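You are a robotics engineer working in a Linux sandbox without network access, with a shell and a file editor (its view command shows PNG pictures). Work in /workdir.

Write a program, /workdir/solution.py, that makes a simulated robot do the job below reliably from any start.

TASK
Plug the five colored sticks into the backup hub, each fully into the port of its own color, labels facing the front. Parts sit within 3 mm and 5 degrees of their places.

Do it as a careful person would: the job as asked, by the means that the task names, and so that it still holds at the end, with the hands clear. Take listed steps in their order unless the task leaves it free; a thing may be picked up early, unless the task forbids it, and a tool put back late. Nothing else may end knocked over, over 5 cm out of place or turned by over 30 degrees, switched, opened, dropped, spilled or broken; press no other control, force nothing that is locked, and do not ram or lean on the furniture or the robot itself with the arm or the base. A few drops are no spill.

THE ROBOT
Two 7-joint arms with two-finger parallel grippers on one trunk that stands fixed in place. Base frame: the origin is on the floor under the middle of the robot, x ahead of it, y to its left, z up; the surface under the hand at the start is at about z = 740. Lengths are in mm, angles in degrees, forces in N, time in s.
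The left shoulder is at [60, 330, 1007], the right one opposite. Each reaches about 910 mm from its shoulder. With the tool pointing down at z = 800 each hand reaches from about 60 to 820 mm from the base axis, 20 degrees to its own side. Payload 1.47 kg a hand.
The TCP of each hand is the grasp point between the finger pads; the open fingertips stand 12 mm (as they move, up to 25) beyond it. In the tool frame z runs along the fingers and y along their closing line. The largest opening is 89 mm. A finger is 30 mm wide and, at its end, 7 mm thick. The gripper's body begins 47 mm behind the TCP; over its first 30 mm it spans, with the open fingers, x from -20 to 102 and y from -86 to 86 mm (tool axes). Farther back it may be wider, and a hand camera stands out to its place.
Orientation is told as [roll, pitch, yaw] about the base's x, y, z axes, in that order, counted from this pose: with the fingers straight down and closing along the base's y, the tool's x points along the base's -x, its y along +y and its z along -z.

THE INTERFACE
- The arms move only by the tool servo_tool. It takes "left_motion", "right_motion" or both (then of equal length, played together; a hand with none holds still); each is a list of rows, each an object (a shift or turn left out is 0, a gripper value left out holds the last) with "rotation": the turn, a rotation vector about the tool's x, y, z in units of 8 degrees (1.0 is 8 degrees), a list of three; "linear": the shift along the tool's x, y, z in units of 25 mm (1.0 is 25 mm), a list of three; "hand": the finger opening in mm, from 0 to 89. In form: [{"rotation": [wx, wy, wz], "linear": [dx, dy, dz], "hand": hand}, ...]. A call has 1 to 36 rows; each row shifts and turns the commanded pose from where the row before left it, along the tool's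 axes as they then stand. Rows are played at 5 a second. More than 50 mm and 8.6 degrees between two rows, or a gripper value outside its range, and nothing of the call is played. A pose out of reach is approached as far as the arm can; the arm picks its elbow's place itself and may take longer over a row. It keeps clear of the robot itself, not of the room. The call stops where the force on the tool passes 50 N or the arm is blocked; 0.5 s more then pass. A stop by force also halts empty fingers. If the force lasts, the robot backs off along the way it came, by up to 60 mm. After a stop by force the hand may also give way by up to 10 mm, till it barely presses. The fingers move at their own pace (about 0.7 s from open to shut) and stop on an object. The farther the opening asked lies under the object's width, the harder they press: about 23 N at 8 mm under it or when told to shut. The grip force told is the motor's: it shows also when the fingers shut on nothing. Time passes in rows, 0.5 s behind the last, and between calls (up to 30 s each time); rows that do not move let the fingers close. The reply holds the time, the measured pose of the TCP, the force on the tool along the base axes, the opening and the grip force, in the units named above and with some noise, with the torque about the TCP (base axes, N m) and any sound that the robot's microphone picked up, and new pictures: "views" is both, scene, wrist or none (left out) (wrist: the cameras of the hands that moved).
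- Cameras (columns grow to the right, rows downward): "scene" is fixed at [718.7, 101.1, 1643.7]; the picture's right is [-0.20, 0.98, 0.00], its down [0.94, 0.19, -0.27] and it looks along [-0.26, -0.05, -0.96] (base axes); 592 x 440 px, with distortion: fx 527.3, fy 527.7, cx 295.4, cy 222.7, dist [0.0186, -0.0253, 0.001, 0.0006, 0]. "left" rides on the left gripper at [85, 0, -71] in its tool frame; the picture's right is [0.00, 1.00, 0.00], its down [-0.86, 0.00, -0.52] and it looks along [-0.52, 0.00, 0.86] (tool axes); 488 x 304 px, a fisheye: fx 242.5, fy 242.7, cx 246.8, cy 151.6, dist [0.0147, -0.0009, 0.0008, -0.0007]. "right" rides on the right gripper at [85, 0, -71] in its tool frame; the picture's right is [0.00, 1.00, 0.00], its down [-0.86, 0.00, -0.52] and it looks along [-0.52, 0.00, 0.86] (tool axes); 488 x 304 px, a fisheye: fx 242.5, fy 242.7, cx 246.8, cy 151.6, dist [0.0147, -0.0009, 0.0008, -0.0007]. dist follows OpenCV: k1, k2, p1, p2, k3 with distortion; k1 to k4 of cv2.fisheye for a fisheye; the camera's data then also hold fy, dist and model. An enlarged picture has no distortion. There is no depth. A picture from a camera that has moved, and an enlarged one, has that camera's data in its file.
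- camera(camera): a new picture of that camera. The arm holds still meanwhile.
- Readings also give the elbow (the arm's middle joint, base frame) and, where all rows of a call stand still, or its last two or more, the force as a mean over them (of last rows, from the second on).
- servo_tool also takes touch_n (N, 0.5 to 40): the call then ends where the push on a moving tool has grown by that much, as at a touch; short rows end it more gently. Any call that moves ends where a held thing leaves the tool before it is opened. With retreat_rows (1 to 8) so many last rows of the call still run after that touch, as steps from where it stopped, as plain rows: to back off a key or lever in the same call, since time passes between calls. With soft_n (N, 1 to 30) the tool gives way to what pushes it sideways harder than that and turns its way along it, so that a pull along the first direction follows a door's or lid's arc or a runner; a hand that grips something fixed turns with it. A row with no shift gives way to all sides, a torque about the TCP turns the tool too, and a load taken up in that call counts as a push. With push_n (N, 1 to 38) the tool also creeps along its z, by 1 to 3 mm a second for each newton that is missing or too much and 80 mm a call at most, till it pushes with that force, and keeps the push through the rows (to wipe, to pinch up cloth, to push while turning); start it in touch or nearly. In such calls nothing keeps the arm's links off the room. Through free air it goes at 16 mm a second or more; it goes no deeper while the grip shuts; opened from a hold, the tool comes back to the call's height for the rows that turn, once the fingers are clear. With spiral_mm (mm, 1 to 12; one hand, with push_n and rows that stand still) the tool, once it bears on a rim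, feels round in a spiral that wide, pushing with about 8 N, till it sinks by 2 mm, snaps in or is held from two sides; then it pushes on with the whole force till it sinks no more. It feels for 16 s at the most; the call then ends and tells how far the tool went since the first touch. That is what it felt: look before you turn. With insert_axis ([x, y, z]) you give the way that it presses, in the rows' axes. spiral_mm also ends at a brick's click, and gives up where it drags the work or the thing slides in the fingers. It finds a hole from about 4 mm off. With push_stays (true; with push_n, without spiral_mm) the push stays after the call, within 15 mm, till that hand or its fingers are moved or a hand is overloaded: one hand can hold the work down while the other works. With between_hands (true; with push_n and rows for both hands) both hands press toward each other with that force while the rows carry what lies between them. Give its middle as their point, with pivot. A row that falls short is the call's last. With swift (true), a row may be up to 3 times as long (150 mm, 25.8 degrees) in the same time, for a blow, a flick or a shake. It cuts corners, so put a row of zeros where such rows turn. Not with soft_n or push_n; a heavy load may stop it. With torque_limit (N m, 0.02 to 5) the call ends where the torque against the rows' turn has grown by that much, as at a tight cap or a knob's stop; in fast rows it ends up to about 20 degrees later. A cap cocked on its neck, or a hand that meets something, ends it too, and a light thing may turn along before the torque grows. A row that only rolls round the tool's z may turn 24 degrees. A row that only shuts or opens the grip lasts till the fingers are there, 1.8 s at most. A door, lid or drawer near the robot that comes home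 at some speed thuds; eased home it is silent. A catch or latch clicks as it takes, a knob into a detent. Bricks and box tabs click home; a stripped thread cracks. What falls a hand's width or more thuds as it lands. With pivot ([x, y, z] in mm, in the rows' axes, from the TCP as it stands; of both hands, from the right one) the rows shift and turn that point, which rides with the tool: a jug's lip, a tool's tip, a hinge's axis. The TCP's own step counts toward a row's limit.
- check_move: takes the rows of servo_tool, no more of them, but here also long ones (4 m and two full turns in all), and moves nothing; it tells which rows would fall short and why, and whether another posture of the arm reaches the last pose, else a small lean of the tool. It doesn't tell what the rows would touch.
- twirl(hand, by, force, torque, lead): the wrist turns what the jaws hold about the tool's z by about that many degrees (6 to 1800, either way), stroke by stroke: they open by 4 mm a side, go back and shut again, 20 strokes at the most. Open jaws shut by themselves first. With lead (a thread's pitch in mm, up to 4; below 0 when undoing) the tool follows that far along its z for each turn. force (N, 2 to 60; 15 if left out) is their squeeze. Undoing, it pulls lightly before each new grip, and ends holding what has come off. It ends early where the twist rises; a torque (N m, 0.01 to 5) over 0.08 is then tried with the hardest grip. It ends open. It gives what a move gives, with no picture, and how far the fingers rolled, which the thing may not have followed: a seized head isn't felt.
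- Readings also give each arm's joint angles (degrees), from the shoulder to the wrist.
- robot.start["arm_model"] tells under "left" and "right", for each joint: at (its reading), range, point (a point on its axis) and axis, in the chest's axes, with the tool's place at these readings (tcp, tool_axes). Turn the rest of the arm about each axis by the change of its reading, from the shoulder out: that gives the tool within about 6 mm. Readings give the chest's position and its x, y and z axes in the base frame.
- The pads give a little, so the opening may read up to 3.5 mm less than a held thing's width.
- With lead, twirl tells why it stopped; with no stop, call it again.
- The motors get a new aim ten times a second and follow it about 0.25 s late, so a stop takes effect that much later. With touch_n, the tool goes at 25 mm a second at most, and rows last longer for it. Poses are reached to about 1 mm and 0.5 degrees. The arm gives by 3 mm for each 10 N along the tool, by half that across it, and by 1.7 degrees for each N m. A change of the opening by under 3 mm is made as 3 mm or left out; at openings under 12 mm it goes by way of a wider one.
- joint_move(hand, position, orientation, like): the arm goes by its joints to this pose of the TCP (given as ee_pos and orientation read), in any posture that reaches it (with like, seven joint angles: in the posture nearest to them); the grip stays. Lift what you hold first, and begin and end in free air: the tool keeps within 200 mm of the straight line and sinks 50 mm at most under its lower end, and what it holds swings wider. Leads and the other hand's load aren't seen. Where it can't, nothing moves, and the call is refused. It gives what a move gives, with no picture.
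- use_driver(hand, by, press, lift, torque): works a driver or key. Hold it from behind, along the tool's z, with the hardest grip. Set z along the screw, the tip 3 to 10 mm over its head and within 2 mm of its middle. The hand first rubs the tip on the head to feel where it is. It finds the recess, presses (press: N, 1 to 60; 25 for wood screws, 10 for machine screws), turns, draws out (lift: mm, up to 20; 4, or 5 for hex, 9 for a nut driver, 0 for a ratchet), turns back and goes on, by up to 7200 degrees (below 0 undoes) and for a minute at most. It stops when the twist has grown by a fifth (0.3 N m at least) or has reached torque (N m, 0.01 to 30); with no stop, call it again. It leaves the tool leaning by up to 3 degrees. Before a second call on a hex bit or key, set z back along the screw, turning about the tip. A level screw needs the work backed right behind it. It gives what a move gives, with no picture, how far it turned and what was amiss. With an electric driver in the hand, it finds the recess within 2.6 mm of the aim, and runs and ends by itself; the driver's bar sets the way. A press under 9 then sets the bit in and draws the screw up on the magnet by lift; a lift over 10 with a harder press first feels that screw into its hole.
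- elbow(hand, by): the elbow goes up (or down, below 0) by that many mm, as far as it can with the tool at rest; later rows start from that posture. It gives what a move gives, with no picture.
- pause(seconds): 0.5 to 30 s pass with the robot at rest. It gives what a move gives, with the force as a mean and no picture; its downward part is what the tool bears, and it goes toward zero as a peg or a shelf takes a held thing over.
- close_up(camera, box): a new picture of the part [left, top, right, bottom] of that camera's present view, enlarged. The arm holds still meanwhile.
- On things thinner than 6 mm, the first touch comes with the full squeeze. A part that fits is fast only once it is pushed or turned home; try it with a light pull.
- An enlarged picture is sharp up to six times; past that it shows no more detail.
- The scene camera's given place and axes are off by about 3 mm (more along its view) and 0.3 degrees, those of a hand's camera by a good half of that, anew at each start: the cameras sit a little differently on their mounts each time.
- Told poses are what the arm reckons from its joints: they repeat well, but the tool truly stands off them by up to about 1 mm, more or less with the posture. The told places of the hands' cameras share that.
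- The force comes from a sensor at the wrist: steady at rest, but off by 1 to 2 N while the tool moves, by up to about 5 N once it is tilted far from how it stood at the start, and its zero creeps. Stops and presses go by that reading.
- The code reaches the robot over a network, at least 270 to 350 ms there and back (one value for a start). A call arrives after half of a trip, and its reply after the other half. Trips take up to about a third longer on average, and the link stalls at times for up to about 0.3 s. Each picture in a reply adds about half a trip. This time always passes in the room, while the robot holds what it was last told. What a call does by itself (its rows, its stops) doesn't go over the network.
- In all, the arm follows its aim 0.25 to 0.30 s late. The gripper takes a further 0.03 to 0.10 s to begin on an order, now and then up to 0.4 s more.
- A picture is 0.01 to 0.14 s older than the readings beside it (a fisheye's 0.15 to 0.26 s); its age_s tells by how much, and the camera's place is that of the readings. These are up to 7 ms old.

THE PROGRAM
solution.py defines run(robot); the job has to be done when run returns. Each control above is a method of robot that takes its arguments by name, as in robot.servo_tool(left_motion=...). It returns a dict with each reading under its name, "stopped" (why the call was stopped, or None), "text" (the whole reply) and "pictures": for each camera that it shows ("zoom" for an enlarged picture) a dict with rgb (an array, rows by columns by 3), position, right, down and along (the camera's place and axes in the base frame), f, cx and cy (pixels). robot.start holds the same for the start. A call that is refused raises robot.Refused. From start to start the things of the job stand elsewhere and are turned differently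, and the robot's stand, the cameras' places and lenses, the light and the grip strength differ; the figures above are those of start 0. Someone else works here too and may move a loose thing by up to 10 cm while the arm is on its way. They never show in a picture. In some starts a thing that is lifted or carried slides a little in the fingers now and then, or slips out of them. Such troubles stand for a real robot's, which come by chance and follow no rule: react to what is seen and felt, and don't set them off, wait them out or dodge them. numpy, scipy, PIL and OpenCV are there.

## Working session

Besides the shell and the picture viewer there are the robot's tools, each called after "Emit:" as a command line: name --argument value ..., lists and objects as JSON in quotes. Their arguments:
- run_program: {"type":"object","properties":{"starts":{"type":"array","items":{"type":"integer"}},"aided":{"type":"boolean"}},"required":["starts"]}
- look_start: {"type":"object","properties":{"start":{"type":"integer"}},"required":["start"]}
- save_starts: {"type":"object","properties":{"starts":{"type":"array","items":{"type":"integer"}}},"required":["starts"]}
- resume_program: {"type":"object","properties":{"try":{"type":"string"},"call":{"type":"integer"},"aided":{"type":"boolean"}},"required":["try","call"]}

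Start 0 reads:
t: 0.0
left_ee_pos: [402.8, 228.3, 1099.9]
left_orientation: [0.0, 0.0, 0.0]
left_ft_force: [0.0, 0.0, 0.0]
left_ft_torque: [0.0, 0.0, 0.0]
left_opening: 88.8
left_finger_force: 0.0
left_joint angles: [60.6, -28.8, -32.7, 117.1, -15.1, 87.9, -148.2]
left_elbow: [34.0, 433.1, 1285.1]
right_ee_pos: [450.4, -107.1, 1015.3]
right_orientation: [0.0, 0.0, 0.0]
right_ft_force: [0.0, 0.0, 0.0]
right_ft_torque: [0.0, 0.0, 0.0]
right_opening: 88.8
right_finger_force: 0.0
right_joint angles: [30.4, -5.4, -0.6, 114.9, -0.1, 70.5, -150.2]
right_elbow: [81.8, -318.0, 1304.0]
chest position: [0.0, -0.0, 1007.1]
chest axes: [[1.0, -0.0002, 0.0], [0.0002, 1.0, 0.0], [0.0, 0.0, 1.0]]
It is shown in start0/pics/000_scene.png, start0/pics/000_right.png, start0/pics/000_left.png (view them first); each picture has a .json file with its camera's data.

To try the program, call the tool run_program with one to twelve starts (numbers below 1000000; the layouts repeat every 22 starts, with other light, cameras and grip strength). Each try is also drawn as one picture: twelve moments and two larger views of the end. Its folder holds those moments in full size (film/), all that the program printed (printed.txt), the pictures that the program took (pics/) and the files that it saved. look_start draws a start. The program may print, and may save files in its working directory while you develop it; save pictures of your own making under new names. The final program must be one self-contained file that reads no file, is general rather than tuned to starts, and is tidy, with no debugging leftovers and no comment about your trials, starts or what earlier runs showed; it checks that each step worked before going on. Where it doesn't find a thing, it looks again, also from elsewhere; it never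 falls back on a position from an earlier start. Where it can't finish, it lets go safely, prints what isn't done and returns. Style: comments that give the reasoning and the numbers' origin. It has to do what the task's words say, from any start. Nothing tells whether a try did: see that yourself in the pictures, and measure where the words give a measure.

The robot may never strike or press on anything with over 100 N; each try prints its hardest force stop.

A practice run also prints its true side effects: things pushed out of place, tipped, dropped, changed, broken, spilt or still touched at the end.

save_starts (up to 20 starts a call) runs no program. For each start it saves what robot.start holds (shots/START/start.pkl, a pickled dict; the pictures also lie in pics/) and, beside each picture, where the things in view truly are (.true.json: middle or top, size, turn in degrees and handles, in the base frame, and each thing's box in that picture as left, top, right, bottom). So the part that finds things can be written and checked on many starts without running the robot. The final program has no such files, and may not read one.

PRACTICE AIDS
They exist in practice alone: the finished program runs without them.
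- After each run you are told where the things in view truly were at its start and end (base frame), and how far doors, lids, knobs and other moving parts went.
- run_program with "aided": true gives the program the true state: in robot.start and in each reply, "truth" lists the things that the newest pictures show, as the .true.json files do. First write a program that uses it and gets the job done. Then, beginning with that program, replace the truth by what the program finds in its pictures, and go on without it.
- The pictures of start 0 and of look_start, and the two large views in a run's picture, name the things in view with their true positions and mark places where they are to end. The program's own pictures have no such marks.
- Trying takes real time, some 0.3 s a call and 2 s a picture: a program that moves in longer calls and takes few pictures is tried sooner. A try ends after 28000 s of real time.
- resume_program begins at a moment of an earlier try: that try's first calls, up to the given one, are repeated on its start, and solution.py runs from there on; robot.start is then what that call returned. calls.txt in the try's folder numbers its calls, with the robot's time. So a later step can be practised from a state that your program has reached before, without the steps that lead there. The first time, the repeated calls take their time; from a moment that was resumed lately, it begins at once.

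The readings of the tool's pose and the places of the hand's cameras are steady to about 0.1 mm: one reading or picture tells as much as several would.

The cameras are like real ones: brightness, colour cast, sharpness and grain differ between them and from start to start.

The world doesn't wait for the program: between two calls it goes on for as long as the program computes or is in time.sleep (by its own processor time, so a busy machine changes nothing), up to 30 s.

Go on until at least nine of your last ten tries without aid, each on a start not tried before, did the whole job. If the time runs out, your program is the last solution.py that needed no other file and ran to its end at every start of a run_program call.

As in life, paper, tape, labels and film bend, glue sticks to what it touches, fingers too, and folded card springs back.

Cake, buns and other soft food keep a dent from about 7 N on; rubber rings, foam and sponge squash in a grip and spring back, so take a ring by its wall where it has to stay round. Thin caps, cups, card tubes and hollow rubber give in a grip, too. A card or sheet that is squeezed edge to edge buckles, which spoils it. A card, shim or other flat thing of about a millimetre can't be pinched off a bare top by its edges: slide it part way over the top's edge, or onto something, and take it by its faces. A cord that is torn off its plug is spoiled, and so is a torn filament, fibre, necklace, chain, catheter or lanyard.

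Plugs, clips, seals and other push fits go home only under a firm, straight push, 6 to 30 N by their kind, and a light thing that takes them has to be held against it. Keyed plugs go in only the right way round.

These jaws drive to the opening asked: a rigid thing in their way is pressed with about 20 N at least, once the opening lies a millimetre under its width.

```bash
cd /workdir; ls -laR . | head -60; cat start0/pics/*.json; nproc; free -g
```

```text
.:
total 16
drwxr-xr-x  4 agent agent 4096 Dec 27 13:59 .
drwxr-xr-x 22 root  root  4096 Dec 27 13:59 ..
drwxr-xr-x  2 agent agent 4096 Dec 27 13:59 pics
drwxr-xr-x  3 agent agent 4096 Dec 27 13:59 start0

./pics:
total 8
drwxr-xr-x 2 agent agent 4096 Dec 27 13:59 .
drwxr-xr-x 4 agent agent 4096 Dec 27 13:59 ..

./start0:
total 12
drwxr-xr-x 3 agent agent 4096 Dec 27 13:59 .
drwxr-xr-x 4 agent agent 4096 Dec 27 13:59 ..
drwxr-xr-x 2 agent agent 4096 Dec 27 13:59 pics

./start0/pics:
total 772
drwxr-xr-x 2 agent agent   4096 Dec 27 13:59 .
drwxr-xr-x 3 agent agent   4096 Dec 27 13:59 ..
-rw-r--r-- 1 agent agent    268 Jan  1  1970 000_left.json
-rw-r--r-- 1 agent agent 205889 Jan  1  1970 000_left.png
-rw-r--r-- 1 agent agent    272 Jan  1  1970 000_right.json
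-rw-r--r-- 1 agent agent 224674 Jan  1  1970 000_right.png
-rw-r--r-- 1 agent agent    271 Jan  1  1970 000_scene.json
-rw-r--r-- 1 agent agent 335837 Jan  1  1970 000_scene.png
{"position": [318.6, 228.4, 1170.6], "right": [0.0009, 1.0, 0.001], "down": [0.8564, -0.0013, 0.5164], "along": [0.5164, 0.0004, -0.8564], "f": 242.5, "cx": 246.8, "cy": 151.6, "fy": 242.7, "dist": [0.0147, -0.0009, 0.0008, -0.0007], "model": "fisheye", "age_s": 0.21}{"position": [365.3, -108.8, 1086.9], "right": [0.0015, 1.0, 0.0001], "down": [0.8565, -0.0013, 0.5163], "along": [0.5163, -0.0007, -0.8565], "f": 242.5, "cx": 246.8, "cy": 151.6, "fy": 242.7, "dist": [0.0147, -0.0009, 0.0008, -0.0007], "model": "fisheye", "age_s": 0.162}{"position": [718.7, 101.1, 1643.7], "right": [-0.1989, 0.98, 0.0], "down": [0.9449, 0.1917, -0.2654], "along": [-0.2601, -0.0528, -0.9641], "f": 527.3, "cx": 295.4, "cy": 222.7, "fy": 527.7, "dist": [0.0186, -0.0253, 0.001, 0.0006, 0], "model": "radial", "age_s": 0.027}2
               total        used        free      shared  buff/cache   available
Mem:               3           0           3           0           0           3
Swap:              0           0           0
```

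View /workdir/start0/pics/000_scene.png

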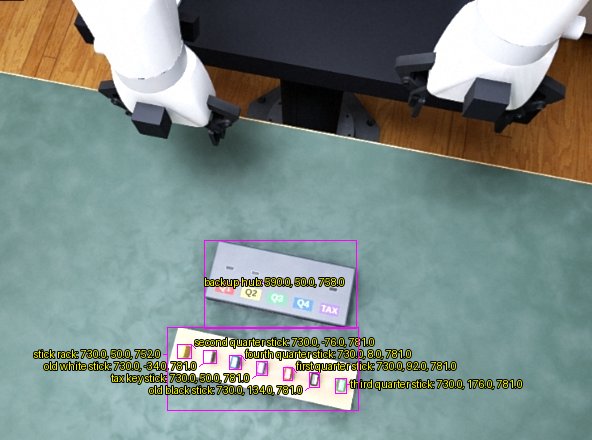

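View /workdir/start0/pics/000_right.png

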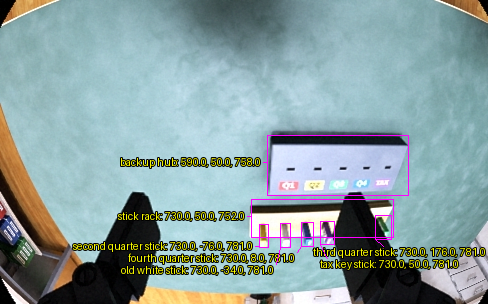

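View /workdir/start0/pics/000_left.png

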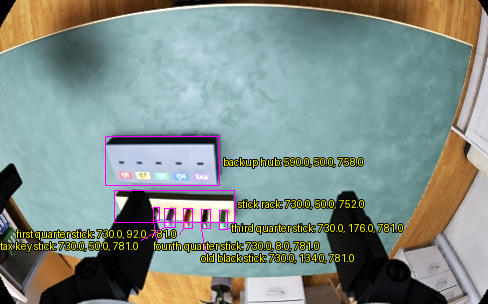

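Emit:
save_starts --starts '[0,1,2,3,4,5,6,7,8,9,10,11,12,13,14,15,16,17,18,19]'

```text
shots/0: start.pkl, pics/000_scene.true.json, pics/000_right.true.json, pics/000_left.true.json
shots/1: start.pkl, pics/000_scene.true.json, pics/000_right.true.json, pics/000_left.true.json
shots/2: start.pkl, pics/000_scene.true.json, pics/000_right.true.json, pics/000_left.true.json
shots/3: start.pkl, pics/000_scene.true.json, pics/000_right.true.json, pics/000_left.true.json
shots/4: start.pkl, pics/000_scene.true.json, pics/000_right.true.json, pics/000_left.true.json
shots/5: start.pkl, pics/000_scene.true.json, pics/000_right.true.json, pics/000_left.true.json
shots/6: start.pkl, pics/000_scene.true.json, pics/000_right.true.json, pics/000_left.true.json
shots/7: start.pkl, pics/000_scene.true.json, pics/000_right.true.json, pics/000_left.true.json
shots/8: start.pkl, pics/000_scene.true.json, pics/000_right.true.json, pics/000_left.true.json
shots/9: start.pkl, pics/000_scene.true.json, pics/000_right.true.json, pics/000_left.true.json
shots/10: start.pkl, pics/000_scene.true.json, pics/000_right.true.json, pics/000_left.true.json
shots/11: start.pkl, pics/000_scene.true.json, pics/000_right.true.json, pics/000_left.true.json
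shots/12: start.pkl, pics/000_scene.true.json, pics/000_right.true.json, pics/000_left.true.json
shots/13: start.pkl, pics/000_scene.true.json, pics/000_right.true.json, pics/000_left.true.json
shots/14: start.pkl, pics/000_scene.true.json, pics/000_right.true.json, pics/000_left.true.json
shots/15: start.pkl, pics/000_scene.true.json, pics/000_right.true.json, pics/000_left.true.json
shots/16: start.pkl, pics/000_scene.true.json, pics/000_right.true.json, pics/000_left.true.json
shots/17: start.pkl, pics/000_scene.true.json, pics/000_right.true.json, pics/000_left.true.json
shots/18: start.pkl, pics/000_scene.true.json, pics/000_right.true.json, pics/000_left.true.json
shots/19: start.pkl, pics/000_scene.true.json, pics/000_right.true.json, pics/000_left.true.json
```

Emit:
look_start --start 1

```text
t: 0.0
left_ee_pos: [410.5, 212.0, 1077.9]
left_orientation: [0.2, 0.2, -0.1]
left_ft_force: [0.0, 0.0, 0.0]
left_ft_torque: [0.0, 0.0, 0.0]
left_opening: 88.8
left_finger_force: 0.0
left_joint angles: [37.3, -21.8, -15.1, 119.4, -5.7, 82.0, -156.0]
left_elbow: [19.0, 378.1, 1298.0]
right_ee_pos: [445.2, -124.3, 1006.4]
right_orientation: [0.0, 0.0, 0.1]
right_ft_force: [0.0, 0.0, 0.0]
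right_ft_torque: [0.0, 0.0, 0.0]
right_opening: 88.8
right_finger_force: 0.1
right_joint angles: [42.1, -7.8, -13.2, 118.7, -1.9, 68.9, -150.4]
right_elbow: [76.0, -331.9, 1304.1]
chest position: [-0.1, -0.1, 1007.1]
chest axes: [[1.0, 0.0, 0.0], [0.0, 1.0, 0.0], [0.0, 0.0, 1.0]]
pictures: runs/002_start1/pics/000_scene.png, runs/002_start1/pics/000_right.png, runs/002_start1/pics/000_left.png
```

```bash
cd /workdir; ls shots/0 shots/0/pics; cat shots/0/pics/000_scene.true.json; echo; python3 -c "
import pickle
d=pickle.load(open('shots/0/start.pkl','rb'))
for k,v in d.items():
    if k=='pictures':
        for c,p in v.items(): print(c,{a:(b if a!='rgb' else b.shape) for a,b in p.items()})
    else: print(k,repr(v))
"; python3 -c "import cv2,scipy,numpy,sys;print(cv2.__version__,scipy.__version__,numpy.__version__,sys.version)"; pip list 2>/dev/null
```

```text
shots/0:
pics
start.pkl

shots/0/pics:
000_left.json
000_left.png
000_left.true.json
000_right.json
000_right.png
000_right.true.json
000_scene.json
000_scene.png
000_scene.true.json
{"time_s": 0.0, "things": [{"name": "first quarter stick", "centre": [730.0, 92.0, 781.0], "size": [20.0, 12.0, 57.0], "yaw": 0.0, "tilt": 0, "foot_top_z": [753.0, 810.0], "box": [283, 367, 292, 380]}, {"name": "second quarter stick", "centre": [730.0, -76.0, 781.0], "size": [20.0, 12.0, 57.0], "yaw": 180.0, "tilt": 0, "foot_top_z": [753.0, 810.0], "box": [177, 344, 191, 358]}, {"name": "third quarter stick", "centre": [730.0, 176.0, 781.0], "size": [20.0, 12.0, 57.0], "yaw": 180.0, "tilt": 0, "foot_top_z": [753.0, 810.0], "box": [335, 378, 346, 393]}, {"name": "fourth quarter stick", "centre": [730.0, 8.0, 781.0], "size": [20.0, 12.0, 57.0], "yaw": 0.0, "tilt": 0, "foot_top_z": [753.0, 810.0], "box": [229, 355, 241, 369]}, {"name":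 "tax key stick", "centre": [730.0, 50.0, 781.0], "size": [20.0, 12.0, 57.0], "yaw": 180.0, "tilt": 0, "foot_top_z": [753.0, 810.0], "box": [256, 361, 267, 375]}, {"name": "backup hub", "centre": [590.0, 50.0, 758.0], "size": [240.0, 100.0, 36.0], "yaw": 90.0, "tilt": 0, "foot_top_z": [740.0, 776.0], "box": [204, 240, 356, 328]}, {"name": "old white stick", "centre": [730.0, -34.0, 781.0], "size": [20.0, 12.0, 57.0], "yaw": 0.0, "tilt": 0, "foot_top_z": [753.0, 810.0], "box": [203, 350, 216, 363]}, {"name": "stick rack", "centre": [730.0, 50.0, 752.0], "size": [300.0, 70.0, 24.0], "yaw": 90.0, "tilt": 0, "foot_top_z": [740.0, 764.0], "box": [167, 327, 358, 410]}, {"name": "old black stick", "centre": [730.0, 134.0, 781.0], "size": [20.0, 12.0, 57.0], "yaw": 0.0, "tilt": 0, "foot_top_z": [753.0, 810.0], "box": [309, 372, 319, 387]}]}
stopped None
text 't: 0.0\nleft_ee_pos: [402.8, 228.3, 1099.9]\nleft_orientation: [0.0, 0.0, 0.0]\nleft_ft_force: [0.0, 0.0, 0.0]\nleft_ft_torque: [0.0, 0.0, 0.0]\nleft_opening: 88.8\nleft_finger_force: 0.0\nleft_joint angles: [60.6, -28.8, -32.7, 117.1, -15.1, 87.9, -148.2]\nleft_elbow: [34.0, 433.1, 1285.1]\nright_ee_pos: [450.4, -107.1, 1015.3]\nright_orientation: [0.0, 0.0, 0.0]\nright_ft_force: [0.0, 0.0, 0.0]\nright_ft_torque: [0.0, 0.0, 0.0]\nright_opening: 88.8\nright_finger_force: 0.0\nright_joint angles: [30.4, -5.4, -0.6, 114.9, -0.1, 70.5, -150.2]\nright_elbow: [81.8, -318.0, 1304.0]\nchest position: [0.0, -0.0, 1007.1]\nchest axes: [[1.0, -0.0002, 0.0], [0.0002, 1.0, 0.0], [0.0, 0.0, 1.0]]'
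t 0.0
left_ee_pos [402.8, 228.3, 1099.9]
left_orientation [0.0, 0.0, 0.0]
left_ft_force [0.0, 0.0, 0.0]
left_ft_torque [0.0, 0.0, 0.0]
left_opening 88.8
left_finger_force 0.0
left_joint angles [60.6, -28.8, -32.7, 117.1, -15.1, 87.9, -148.2]
left_elbow [34.0, 433.1, 1285.1]
right_ee_pos [450.4, -107.1, 1015.3]
right_orientation [0.0, 0.0, 0.0]
right_ft_force [0.0, 0.0, 0.0]
right_ft_torque [0.0, 0.0, 0.0]
right_opening 88.8
right_finger_force 0.0
right_joint angles [30.4, -5.4, -0.6, 114.9, -0.1, 70.5, -150.2]
right_elbow [81.8, -318.0, 1304.0]
chest position [0.0, -0.0, 1007.1]
chest axes [[1.0, -0.0002, 0.0], [0.0002, 1.0, 0.0], [0.0, 0.0, 1.0]]
scene {'position': array([ 718.7,  101.1, 1643.7]), 'right': array([-0.1989,  0.98  ,  0.    ]), 'down': array([ 0.9449,  0.1917, -0.2654]), 'along': array([-0.2601, -0.0528, -0.9641]), 'f': 527.3, 'cx': 295.4, 'cy': 222.7, 'fy': 527.7, 'dist': array([ 0.0186, -0.0253,  0.001 ,  0.0006,  0.    ]), 'model': 'radial', 'age_s': 0.027, 'rgb': (440, 592, 3)}
right {'position': array([ 365.3, -108.8, 1086.9]), 'right': array([1.5e-03, 1.0e+00, 1.0e-04]), 'down': array([ 0.8565, -0.0013,  0.5163]), 'along': array([ 5.163e-01, -7.000e-04, -8.565e-01]), 'f': 242.5, 'cx': 246.8, 'cy': 151.6, 'fy': 242.7, 'dist': array([ 0.0147, -0.0009,  0.0008, -0.0007]), 'model': 'fisheye', 'age_s': 0.162, 'rgb': (304, 488, 3)}
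left {'position': array([ 318.6,  228.4, 1170.6]), 'right': array([9.e-04, 1.e+00, 1.e-03]), 'down': array([ 0.8564, -0.0013,  0.5164]), 'along': array([ 5.164e-01,  4.000e-04, -8.564e-01]), 'f': 242.5, 'cx': 246.8, 'cy': 151.6, 'fy': 242.7, 'dist': array([ 0.0147, -0.0009,  0.0008, -0.0007]), 'model': 'fisheye', 'age_s': 0.21, 'rgb': (304, 488, 3)}
arm_model {'left': {'at': [60.57, -28.83, -32.66, 117.09, -15.1, 87.88, -148.16], 'range': [[-175.0, 175.0], [-116.0, 118.0], [-175.0, 175.0], [-3.0, 181.0], [-175.0, 175.0], [-95.0, 178.0], [-175.0, 175.0]], 'point': [[60.0, 330.0, 0.0], [60.0, 330.0, 0.0], [-9.4, 453.1, 256.7], [34.3, 433.3, 278.0], [338.1, 268.4, 339.9], [338.1, 268.4, 339.9], [402.6, 228.4, 242.9]], 'axis': [[0.0, 0.0, -1.0], [0.871, 0.4913, 0.0], [0.237, -0.42, -0.876], [0.5009, 0.8254, -0.2603], [-0.849, 0.5271, 0.0375], [0.5274, 0.8496, 0.0], [0.0005, -0.0003, 1.0]], 'slides': [False, False, False, False, False, False, False], 'tcp': [402.5, 228.4, 93.1], 'tool_axes': [[-1.0, -0.0001, 0.0005], [-0.0001, 1.0, 0.0003], [-0.0005, 0.0003, -1.0]]}, 'right': {'at': [30.35, -5.39, -0.58, 114.92, -0.07, 70.49, -150.19], 'range': [[-175.0, 175.0], [-116.0, 118.0], [-175.0, 175.0], [-3.0, 181.0], [-175.0, 175.0], [-95.0, 178.0], [-175.0, 175.0]], 'point': [[60.0, -330.0, 0.0], [60.0, -330.0, 0.0], [36.3, -343.9, 291.7], [81.6, -317.9, 296.6], [384.3, -144.8, 255.2], [384.3, -144.8, 255.2], [450.2, -107.0, 158.1]], 'axis': [[0.0, 0.0, 1.0], [-0.5053, 0.8629, 0.0], [-0.081, -0.0474, 0.9956], [-0.4966, 0.868, 0.001], [0.8179, 0.4683, -0.3343], [-0.4969, 0.8678, -0.0002], [-0.0003, -0.0004, -1.0]], 'slides': [False, False, False, False, False, False, False], 'tcp': [450.2, -107.1, 8.4], 'tool_axes': [[-1.0, 0.0002, 0.0003], [0.0002, 1.0, -0.0004], [-0.0003, -0.0004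, -1.0]]}}
4.12.0 1.16.1 2.3.5 3.13.15 (main, Aug  5 2026, 12:25:43) [GCC 15.3.0]
```

Emit:
save_starts --starts '[20,21,22,23,24,25,26,27,28,29,30,31,32,33,34,35,36,37,38,39]'

```text
shots/20: start.pkl, pics/000_scene.true.json, pics/000_right.true.json, pics/000_left.true.json
shots/21: start.pkl, pics/000_scene.true.json, pics/000_right.true.json, pics/000_left.true.json
shots/22: start.pkl, pics/000_scene.true.json, pics/000_right.true.json, pics/000_left.true.json
shots/23: start.pkl, pics/000_scene.true.json, pics/000_right.true.json, pics/000_left.true.json
shots/24: start.pkl, pics/000_scene.true.json, pics/000_right.true.json, pics/000_left.true.json
shots/25: start.pkl, pics/000_scene.true.json, pics/000_right.true.json, pics/000_left.true.json
shots/26: start.pkl, pics/000_scene.true.json, pics/000_right.true.json, pics/000_left.true.json
shots/27: start.pkl, pics/000_scene.true.json, pics/000_right.true.json, pics/000_left.true.json
shots/28: start.pkl, pics/000_scene.true.json, pics/000_right.true.json, pics/000_left.true.json
shots/29: start.pkl, pics/000_scene.true.json, pics/000_right.true.json, pics/000_left.true.json
shots/30: start.pkl, pics/000_scene.true.json, pics/000_right.true.json, pics/000_left.true.json
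shots/31: start.pkl, pics/000_scene.true.json, pics/000_right.true.json, pics/000_left.true.json
shots/32: start.pkl, pics/000_scene.true.json, pics/000_right.true.json, pics/000_left.true.json
shots/33: start.pkl, pics/000_scene.true.json, pics/000_right.true.json, pics/000_left.true.json
shots/34: start.pkl, pics/000_scene.true.json, pics/000_right.true.json, pics/000_left.true.json
shots/35: start.pkl, pics/000_scene.true.json, pics/000_right.true.json, pics/000_left.true.json
shots/36: start.pkl, pics/000_scene.true.json, pics/000_right.true.json, pics/000_left.true.json
shots/37: start.pkl, pics/000_scene.true.json, pics/000_right.true.json, pics/000_left.true.json
shots/38: start.pkl, pics/000_scene.true.json, pics/000_right.true.json, pics/000_left.true.json
shots/39: start.pkl, pics/000_scene.true.json, pics/000_right.true.json, pics/000_left.true.json
```

```bash
cd /workdir; cat > tools_list.py <<'E'
import json,pickle
for s in range(0,26):
    t=json.load(open(f'shots/{s}/pics/000_scene.true.json'))['things']
    d=pickle.load(open(f'shots/{s}/start.pkl','rb'))
    print(s,'L',d['left_ee_pos'],'R',d['right_ee_pos'],'cam',d['pictures']['scene']['position'],d['pictures']['scene']['f'])
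    for x in t:
        if 'stick' not in x['name'] or 'rack' in x['name']: print('    ',x['name'],x['centre'],x['size'],x['yaw'],x['foot_top_z'])
    print('    ',[(x['name'].split()[0]+x['name'].split()[1][0],x['centre'],x['yaw']) for x in t if x['name'].endswith('stick')], {tuple(x['size']) for x in t if x['name'].endswith('stick')})
E
python3 tools_list.py
python3 -c "
import pickle,numpy as np,cv2
from PIL import Image
ims=[pickle.load(open(f'shots/{s}/start.pkl','rb'))['pictures']['scene']['rgb'] for s in range(24)]
for k in range(2):
    Image.fromarray(np.vstack([np.hstack(ims[k*12+r*3:k*12+r*3+3]) for r in range(4)])).save(f'pics/sheet{k}.png')
"
```

```text
0 L [402.8, 228.3, 1099.9] R [450.4, -107.1, 1015.3] cam [ 718.7  101.1 1643.7] 527.3
     backup hub [590.0, 50.0, 758.0] [240.0, 100.0, 36.0] 90.0 [740.0, 776.0]
     stick rack [730.0, 50.0, 752.0] [300.0, 70.0, 24.0] 90.0 [740.0, 764.0]
     [('firstq', [730.0, 92.0, 781.0], 0.0), ('secondq', [730.0, -76.0, 781.0], 180.0), ('thirdq', [730.0, 176.0, 781.0], 180.0), ('fourthq', [730.0, 8.0, 781.0], 0.0), ('taxk', [730.0, 50.0, 781.0], 180.0), ('oldw', [730.0, -34.0, 781.0], 0.0), ('oldb', [730.0, 134.0, 781.0], 0.0)] {(20.0, 12.0, 57.0)}
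1 L [410.5, 212.0, 1077.9] R [445.2, -124.3, 1006.4] cam [ 647.2  190.5 1662.6] 587.4
     backup hub [590.0, 100.0, 758.0] [240.0, 100.0, 36.0] 90.0 [740.0, 776.0]
     stick rack [737.0, 99.0, 752.0] [300.0, 70.0, 24.0] 89.0 [740.0, 764.0]
     [('firstq', [738.0, 141.0, 781.0], -1.0), ('secondq', [733.0, -27.0, 781.0], 179.0), ('thirdq', [740.0, 225.0, 781.0], 179.0), ('fourthq', [735.0, 57.0, 781.0], -1.0), ('taxk', [737.0, 99.0, 781.0], 179.0), ('oldw', [734.0, 15.0, 781.0], -1.0), ('oldb', [739.0, 183.0, 781.0], -1.0)] {(20.0, 12.0, 57.0)}
2 L [424.8, 183.1, 1018.4] R [441.9, -138.9, 1048.1] cam [ 718.3  116.1 1630.9] 515.6
     backup hub [540.0, 50.0, 758.0] [240.0, 100.0, 36.0] 90.0 [740.0, 776.0]
     stick rack [687.0, 54.0, 752.0] [300.0, 70.0, 24.0] 91.0 [740.0, 764.0]
     [('firstq', [687.0, 96.0, 781.0], 1.0), ('secondq', [689.0, -72.0, 781.0], -179.0), ('thirdq', [686.0, 180.0, 781.0], -179.0), ('fourthq', [688.0, 12.0, 781.0], 1.0), ('taxk', [687.0, 54.0, 781.0], -179.0), ('oldb', [686.0, 138.0, 781.0], 1.0), ('oldw', [688.0, -30.0, 781.0], 1.0)] {(20.0, 12.0, 57.0)}
3 L [422.4, 188.0, 1024.7] R [447.9, -115.8, 1054.0] cam [ 574.3  133.5 1661.4] 587.4
     backup hub [590.0, 50.0, 758.0] [240.0, 100.0, 36.0] 90.0 [740.0, 776.0]
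     stick rack [734.0, 54.0, 752.0] [300.0, 70.0, 24.0] 87.0 [740.0, 764.0]
     [('firstq', [737.0, 96.0, 781.0], -3.0), ('secondq', [727.0, -72.0, 781.0], 177.0), ('thirdq', [741.0, 180.0, 781.0], 177.0), ('fourthq', [732.0, 12.0, 781.0], -3.0), ('taxk', [734.0, 54.0, 781.0], 177.0), ('oldw', [730.0, -30.0, 781.0], -3.0), ('oldb', [739.0, 138.0, 781.0], -3.0)] {(20.0, 12.0, 57.0)}
4 L [424.4, 184.3, 1061.4] R [375.5, -113.3, 1075.3] cam [ 267.2  104.6 1605.1] 573.1
     backup hub [590.0, 50.0, 758.0] [240.0, 100.0, 36.0] 90.0 [740.0, 776.0]
     [('firstq', [731.0, 90.0, 781.0], -1.0), ('secondq', [728.0, -78.0, 781.0], 179.0), ('thirdq', [732.0, 174.0, 781.0], 179.0), ('fourthq', [730.0, 6.0, 781.0], -1.0), ('taxk', [730.0, 48.0, 781.0], 179.0), ('oldb', [732.0, 132.0, 781.0], -1.0)] {(20.0, 12.0, 57.0)}
5 L [403.1, 227.6, 1066.0] R [436.3, -155.3, 1025.0] cam [ 723.3   94.7 1663.7] 518.9
     backup hub [590.0, 100.0, 758.0] [240.0, 100.0, 36.0] 90.0 [740.0, 776.0]
     [('firstq', [730.0, 142.0, 781.0], 0.0), ('secondq', [730.0, -26.0, 781.0], 180.0), ('thirdq', [730.0, 226.0, 781.0], 180.0), ('fourthq', [730.0, 58.0, 781.0], 0.0), ('taxk', [730.0, 100.0, 781.0], 180.0), ('oldw', [730.0, 16.0, 781.0], 0.0), ('oldb', [730.0, 184.0, 781.0], 0.0)] {(20.0, 12.0, 57.0)}
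6 L [423.1, 187.7, 1068.2] R [410.9, -213.3, 1098.7] cam [ 538.7   67.2 1680.9] 587.4
     backup hub [540.0, -50.0, 758.0] [240.0, 100.0, 36.0] 90.0 [740.0, 776.0]
     [('firstq', [683.0, -8.0, 781.0], 4.0), ('secondq', [694.0, -175.0, 781.0], -176.0), ('thirdq', [677.0, 76.0, 781.0], -176.0), ('fourthq', [689.0, -91.0, 781.0], 4.0), ('taxk', [686.0, -50.0, 781.0], -176.0), ('oldb', [680.0, 34.0, 781.0], 4.0), ('oldw', [691.0, -133.0, 781.0], 4.0)] {(20.0, 12.0, 57.0)}
7 L [372.3, 122.0, 1080.4] R [383.4, -259.6, 1061.5] cam [ 326.5 -114.1 1649.3] 552.4
     backup hub [590.0, -100.0, 758.0] [240.0, 100.0, 36.0] 90.0 [740.0, 776.0]
     [('firstq', [741.0, -63.0, 781.0], 0.0), ('secondq', [741.0, -231.0, 781.0], 180.0), ('thirdq', [741.0, 21.0, 781.0], 180.0), ('fourthq', [741.0, -147.0, 781.0], 0.0), ('taxk', [741.0, -105.0, 781.0], 180.0)] {(20.0, 12.0, 57.0)}
8 L [428.7, 174.7, 1003.3] R [424.5, -184.8, 1014.1] cam [ 647.8 -174.2 1649.5] 587.1
     backup hub [540.0, -50.0, 758.0] [240.0, 100.0, 36.0] 90.0 [740.0, 776.0]
     stick rack [680.0, -50.0, 752.0] [300.0, 70.0, 24.0] 90.0 [740.0, 764.0]
     [('firstq', [680.0, -8.0, 781.0], 0.0), ('secondq', [680.0, -176.0, 781.0], 180.0), ('thirdq', [680.0, 76.0, 781.0], 180.0), ('fourthq', [680.0, -92.0, 781.0], 0.0), ('taxk', [680.0, -50.0, 781.0], 180.0), ('oldw', [680.0, -134.0, 781.0], 0.0), ('oldb', [680.0, 34.0, 781.0], 0.0)] {(20.0, 12.0, 57.0)}
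9 L [378.6, 100.5, 1100.0] R [428.8, -318.0, 1017.1] cam [ 769.8 -109.8 1664.5] 562.5
     backup hub [590.0, -100.0, 758.0] [240.0, 100.0, 36.0] 90.0 [740.0, 776.0]
     [('firstq', [730.0, -58.0, 781.0], 0.0), ('secondq', [730.0, -226.0, 781.0], 180.0), ('thirdq', [730.0, 26.0, 781.0], 180.0), ('fourthq', [730.0, -142.0, 781.0], 0.0), ('taxk', [730.0, -100.0, 781.0], 180.0), ('oldw', [730.0, -184.0, 781.0], 0.0)] {(20.0, 12.0, 57.0)}
10 L [424.8, 183.6, 1007.1] R [439.9, -146.2, 1055.9] cam [ 656.3   64.4 1651.1] 541.8
     backup hub [540.0, 0.0, 758.0] [240.0, 100.0, 36.0] 90.0 [740.0, 776.0]
     stick rack [680.0, 0.0, 752.0] [300.0, 70.0, 24.0] 90.0 [740.0, 764.0]
     [('firstq', [680.0, 42.0, 781.0], 0.0), ('secondq', [680.0, -126.0, 781.0], 180.0), ('thirdq', [680.0, 126.0, 781.0], 180.0), ('fourthq', [680.0, -42.0, 781.0], 0.0), ('taxk', [680.0, 0.0, 781.0], 180.0), ('oldb', [680.0, 84.0, 781.0], 0.0), ('oldw', [680.0, -84.0, 781.0], 0.0)] {(20.0, 12.0, 57.0)}
11 L [454.4, 243.0, 1027.0] R [426.7, -179.4, 1053.3] cam [ 707.8   78.5 1658.1] 535.2
     backup hub [590.0, 0.0, 758.0] [240.0, 100.0, 36.0] 90.0 [740.0, 776.0]
     [('firstq', [730.0, 42.0, 781.0], 0.0), ('secondq', [730.0, -126.0, 781.0], 180.0), ('thirdq', [730.0, 126.0, 781.0], 180.0), ('fourthq', [730.0, -42.0, 781.0], 0.0), ('taxk', [730.0, 0.0, 781.0], 180.0), ('oldb', [730.0, 84.0, 781.0], 0.0), ('oldw', [730.0, -84.0, 781.0], 0.0)] {(20.0, 12.0, 57.0)}
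12 L [376.5, 107.4, 1076.1] R [478.3, -292.8, 1034.3] cam [ 407.8 -233.  1661.8] 587.4
     backup hub [540.0, -50.0, 758.0] [240.0, 100.0, 36.0] 90.0 [740.0, 776.0]
     stick rack [680.0, -50.0, 752.0] [300.0, 70.0, 24.0] 90.0 [740.0, 764.0]
     [('firstq', [680.0, -8.0, 781.0], 0.0), ('secondq', [680.0, -176.0, 781.0], 180.0), ('thirdq', [680.0, 76.0, 781.0], 180.0), ('fourthq', [680.0, -92.0, 781.0], 0.0), ('taxk', [680.0, -50.0, 781.0], 180.0), ('oldw', [680.0, -134.0, 781.0], 0.0), ('oldb', [680.0, 34.0, 781.0], 0.0)] {(20.0, 12.0, 57.0)}
13 L [436.1, 153.6, 1019.1] R [413.0, -209.2, 1049.6] cam [ 780.8 -101.  1653.9] 533.4
     backup hub [590.0, -100.0, 758.0] [240.0, 100.0, 36.0] 90.0 [740.0, 776.0]
     stick rack [730.0, -100.0, 752.0] [300.0, 70.0, 24.0] 90.0 [740.0, 764.0]
     [('firstq', [730.0, -58.0, 781.0], 0.0), ('secondq', [730.0, -226.0, 781.0], 180.0), ('thirdq', [730.0, 26.0, 781.0], 180.0), ('fourthq', [730.0, -142.0, 781.0], 0.0), ('taxk', [730.0, -100.0, 781.0], 180.0), ('oldb', [730.0, -16.0, 781.0], 0.0), ('oldw', [730.0, -184.0, 781.0], 0.0)] {(20.0, 12.0, 57.0)}
14 L [440.9, 227.7, 1029.3] R [432.6, -166.6, 1013.9] cam [ 577.1   71.8 1671.7] 575.5
     backup hub [540.0, 0.0, 758.0] [240.0, 100.0, 36.0] 90.0 [740.0, 776.0]
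     stick rack [680.0, 0.0, 752.0] [300.0, 70.0, 24.0] 90.0 [740.0, 764.0]
     [('firstq', [680.0, 42.0, 781.0], 0.0), ('secondq', [680.0, -126.0, 781.0], 180.0), ('thirdq', [680.0, 126.0, 781.0], 180.0), ('fourthq', [680.0, -42.0, 781.0], 0.0), ('taxk', [680.0, 0.0, 781.0], 180.0), ('oldw', [680.0, -84.0, 781.0], 0.0), ('oldb', [680.0, 84.0, 781.0], 0.0)] {(20.0, 12.0, 57.0)}
15 L [425.9, 181.9, 1065.0] R [434.4, -160.3, 1059.8] cam [ 492.2  294.7 1607.8] 587.4
     backup hub [590.0, 0.0, 758.0] [240.0, 100.0, 36.0] 90.0 [740.0, 776.0]
     [('firstq', [730.0, 42.0, 781.0], 0.0), ('secondq', [730.0, -126.0, 781.0], 180.0), ('thirdq', [730.0, 126.0, 781.0], 180.0), ('fourthq', [730.0, -42.0, 781.0], 0.0), ('taxk', [730.0, 0.0, 781.0], 180.0), ('oldw', [730.0, -84.0, 781.0], 0.0), ('oldb', [730.0, 84.0, 781.0], 0.0)] {(20.0, 12.0, 57.0)}
16 L [444.1, 129.5, 1042.2] R [401.0, -231.3, 1100.9] cam [ 594.8 -188.  1673.3] 587.4
     backup hub [590.0, -100.0, 758.0] [240.0, 100.0, 36.0] 90.0 [740.0, 776.0]
     [('firstq', [730.0, -58.0, 781.0], 0.0), ('secondq', [730.0, -226.0, 781.0], 180.0), ('thirdq', [730.0, 26.0, 781.0], 180.0), ('fourthq', [730.0, -142.0, 781.0], 0.0), ('taxk', [730.0, -100.0, 781.0], 180.0), ('oldb', [730.0, -16.0, 781.0], 0.0)] {(20.0, 12.0, 57.0)}
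17 L [430.4, 172.3, 1009.4] R [434.8, -158.8, 1039.0] cam [ 541.3  -82.8 1657.9] 543.2
     backup hub [540.0, 0.0, 758.0] [240.0, 100.0, 36.0] 90.0 [740.0, 776.0]
     stick rack [680.0, 0.0, 752.0] [300.0, 70.0, 24.0] 90.0 [740.0, 764.0]
     [('firstq', [680.0, 42.0, 781.0], 0.0), ('secondq', [680.0, -126.0, 781.0], 180.0), ('thirdq', [680.0, 126.0, 781.0], 180.0), ('fourthq', [680.0, -42.0, 781.0], 0.0), ('taxk', [680.0, 0.0, 781.0], 180.0), ('oldb', [680.0, 84.0, 781.0], 0.0), ('oldw', [680.0, -84.0, 781.0], 0.0)] {(20.0, 12.0, 57.0)}
18 L [365.6, 141.2, 1078.8] R [475.1, -216.7, 996.9] cam [ 632.1   67.2 1663.3] 568.7
     backup hub [590.0, 0.0, 758.0] [240.0, 100.0, 36.0] 90.0 [740.0, 776.0]
     stick rack [730.0, 0.0, 752.0] [300.0, 70.0, 24.0] 90.0 [740.0, 764.0]
     [('firstq', [730.0, 42.0, 781.0], 0.0), ('secondq', [730.0, -126.0, 781.0], 180.0), ('thirdq', [730.0, 126.0, 781.0], 180.0), ('fourthq', [730.0, -42.0, 781.0], 0.0), ('taxk', [730.0, 0.0, 781.0], 180.0), ('oldw', [730.0, -84.0, 781.0], 0.0), ('oldb', [730.0, 84.0, 781.0], 0.0)] {(20.0, 12.0, 57.0)}
19 L [454.3, 198.8, 1001.9] R [425.1, -181.5, 1016.5] cam [ 349.9  128.  1642.6] 548.6
     backup hub [540.0, 0.0, 758.0] [240.0, 100.0, 36.0] 90.0 [740.0, 776.0]
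     stick rack [680.0, 0.0, 752.0] [300.0, 70.0, 24.0] 90.0 [740.0, 764.0]
     [('firstq', [680.0, 42.0, 781.0], 0.0), ('secondq', [680.0, -126.0, 781.0], 180.0), ('thirdq', [680.0, 126.0, 781.0], 180.0), ('fourthq', [680.0, -42.0, 781.0], 0.0), ('taxk', [680.0, 0.0, 781.0], 180.0), ('oldb', [680.0, 84.0, 781.0], 0.0), ('oldw', [680.0, -84.0, 781.0], 0.0)] {(20.0, 12.0, 57.0)}
20 L [363.9, 144.7, 1091.1] R [564.5, -305.7, 1007.4] cam [ 483.5  159.3 1672.7] 587.4
     backup hub [590.0, 0.0, 758.0] [240.0, 100.0, 36.0] 90.0 [740.0, 776.0]
     stick rack [730.0, 0.0, 752.0] [300.0, 70.0, 24.0] 90.0 [740.0, 764.0]
     [('firstq', [730.0, 42.0, 781.0], 0.0), ('secondq', [730.0, -126.0, 781.0], 180.0), ('thirdq', [730.0, 126.0, 781.0], 180.0), ('fourthq', [730.0, -42.0, 781.0], 0.0), ('taxk', [730.0, 0.0, 781.0], 180.0), ('oldw', [730.0, -84.0, 781.0], 0.0)] {(20.0, 12.0, 57.0)}
21 L [457.6, 205.8, 1067.9] R [533.5, -261.0, 996.7] cam [ 518.6  129.3 1653.6] 587.4
     backup hub [590.0, 0.0, 758.0] [240.0, 100.0, 36.0] 90.0 [740.0, 776.0]
     stick rack [730.0, 0.0, 752.0] [300.0, 70.0, 24.0] 90.0 [740.0, 764.0]
     [('firstq', [730.0, 42.0, 781.0], 0.0), ('secondq', [730.0, -126.0, 781.0], 180.0), ('thirdq', [730.0, 126.0, 781.0], 180.0), ('fourthq', [730.0, -42.0, 781.0], 0.0), ('taxk', [730.0, 0.0, 781.0], 180.0), ('oldw', [730.0, -84.0, 781.0], 0.0), ('oldb', [730.0, 84.0, 781.0], 0.0)] {(20.0, 12.0, 57.0)}
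22 L [416.0, 203.8, 1067.2] R [375.9, -109.4, 1080.1] cam [ 727.4   -9.8 1633.4] 514.1
     backup hub [590.0, 50.0, 758.0] [240.0, 100.0, 36.0] 90.0 [740.0, 776.0]
     [('firstq', [730.0, 92.0, 781.0], 0.0), ('secondq', [730.0, -76.0, 781.0], 180.0), ('thirdq', [730.0, 176.0, 781.0], 180.0), ('fourthq', [730.0, 8.0, 781.0], 0.0), ('taxk', [730.0, 50.0, 781.0], 180.0), ('oldb', [730.0, 134.0, 781.0], 0.0)] {(20.0, 12.0, 57.0)}
23 L [417.4, 200.3, 1033.9] R [450.8, -104.0, 1002.9] cam [ 396.9  182.9 1651.3] 555.0
     backup hub [590.0, 100.0, 758.0] [240.0, 100.0, 36.0] 90.0 [740.0, 776.0]
     stick rack [737.0, 99.0, 752.0] [300.0, 70.0, 24.0] 89.0 [740.0, 764.0]
     [('firstq', [738.0, 141.0, 781.0], -1.0), ('secondq', [733.0, -27.0, 781.0], 179.0), ('thirdq', [740.0, 225.0, 781.0], 179.0), ('fourthq', [736.0, 57.0, 781.0], -1.0), ('taxk', [737.0, 99.0, 781.0], 179.0), ('oldw', [734.0, 15.0, 781.0], -1.0), ('oldb', [739.0, 183.0, 781.0], -1.0)] {(20.0, 12.0, 57.0)}
24 L [427.0, 179.0, 1062.8] R [381.6, -88.9, 1077.5] cam [ 660.8  134.8 1636.8] 504.5
     backup hub [540.0, 50.0, 758.0] [240.0, 100.0, 36.0] 90.0 [740.0, 776.0]
     stick rack [687.0, 54.0, 752.0] [300.0, 70.0, 24.0] 91.0 [740.0, 764.0]
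     [('firstq', [687.0, 96.0, 781.0], 1.0), ('secondq', [689.0, -72.0, 781.0], -179.0), ('thirdq', [686.0, 180.0, 781.0], -179.0), ('fourthq', [688.0, 12.0, 781.0], 1.0), ('taxk', [687.0, 54.0, 781.0], -179.0), ('oldb', [686.0, 138.0, 781.0], 1.0), ('oldw', [688.0, -30.0, 781.0], 1.0)] {(20.0, 12.0, 57.0)}
25 L [429.4, 172.4, 1067.8] R [362.5, -147.8, 1095.5] cam [ 755.   -56.4 1648.7] 546.0
     backup hub [590.0, 50.0, 758.0] [240.0, 100.0, 36.0] 90.0 [740.0, 776.0]
     [('firstq', [737.0, 96.0, 781.0], -3.0), ('secondq', [727.0, -72.0, 781.0], 177.0), ('thirdq', [741.0, 180.0, 781.0], 177.0), ('fourthq', [732.0, 12.0, 781.0], -3.0), ('taxk', [734.0, 54.0, 781.0], 177.0), ('oldb', [739.0, 138.0, 781.0], -3.0)] {(20.0, 12.0, 57.0)}
```

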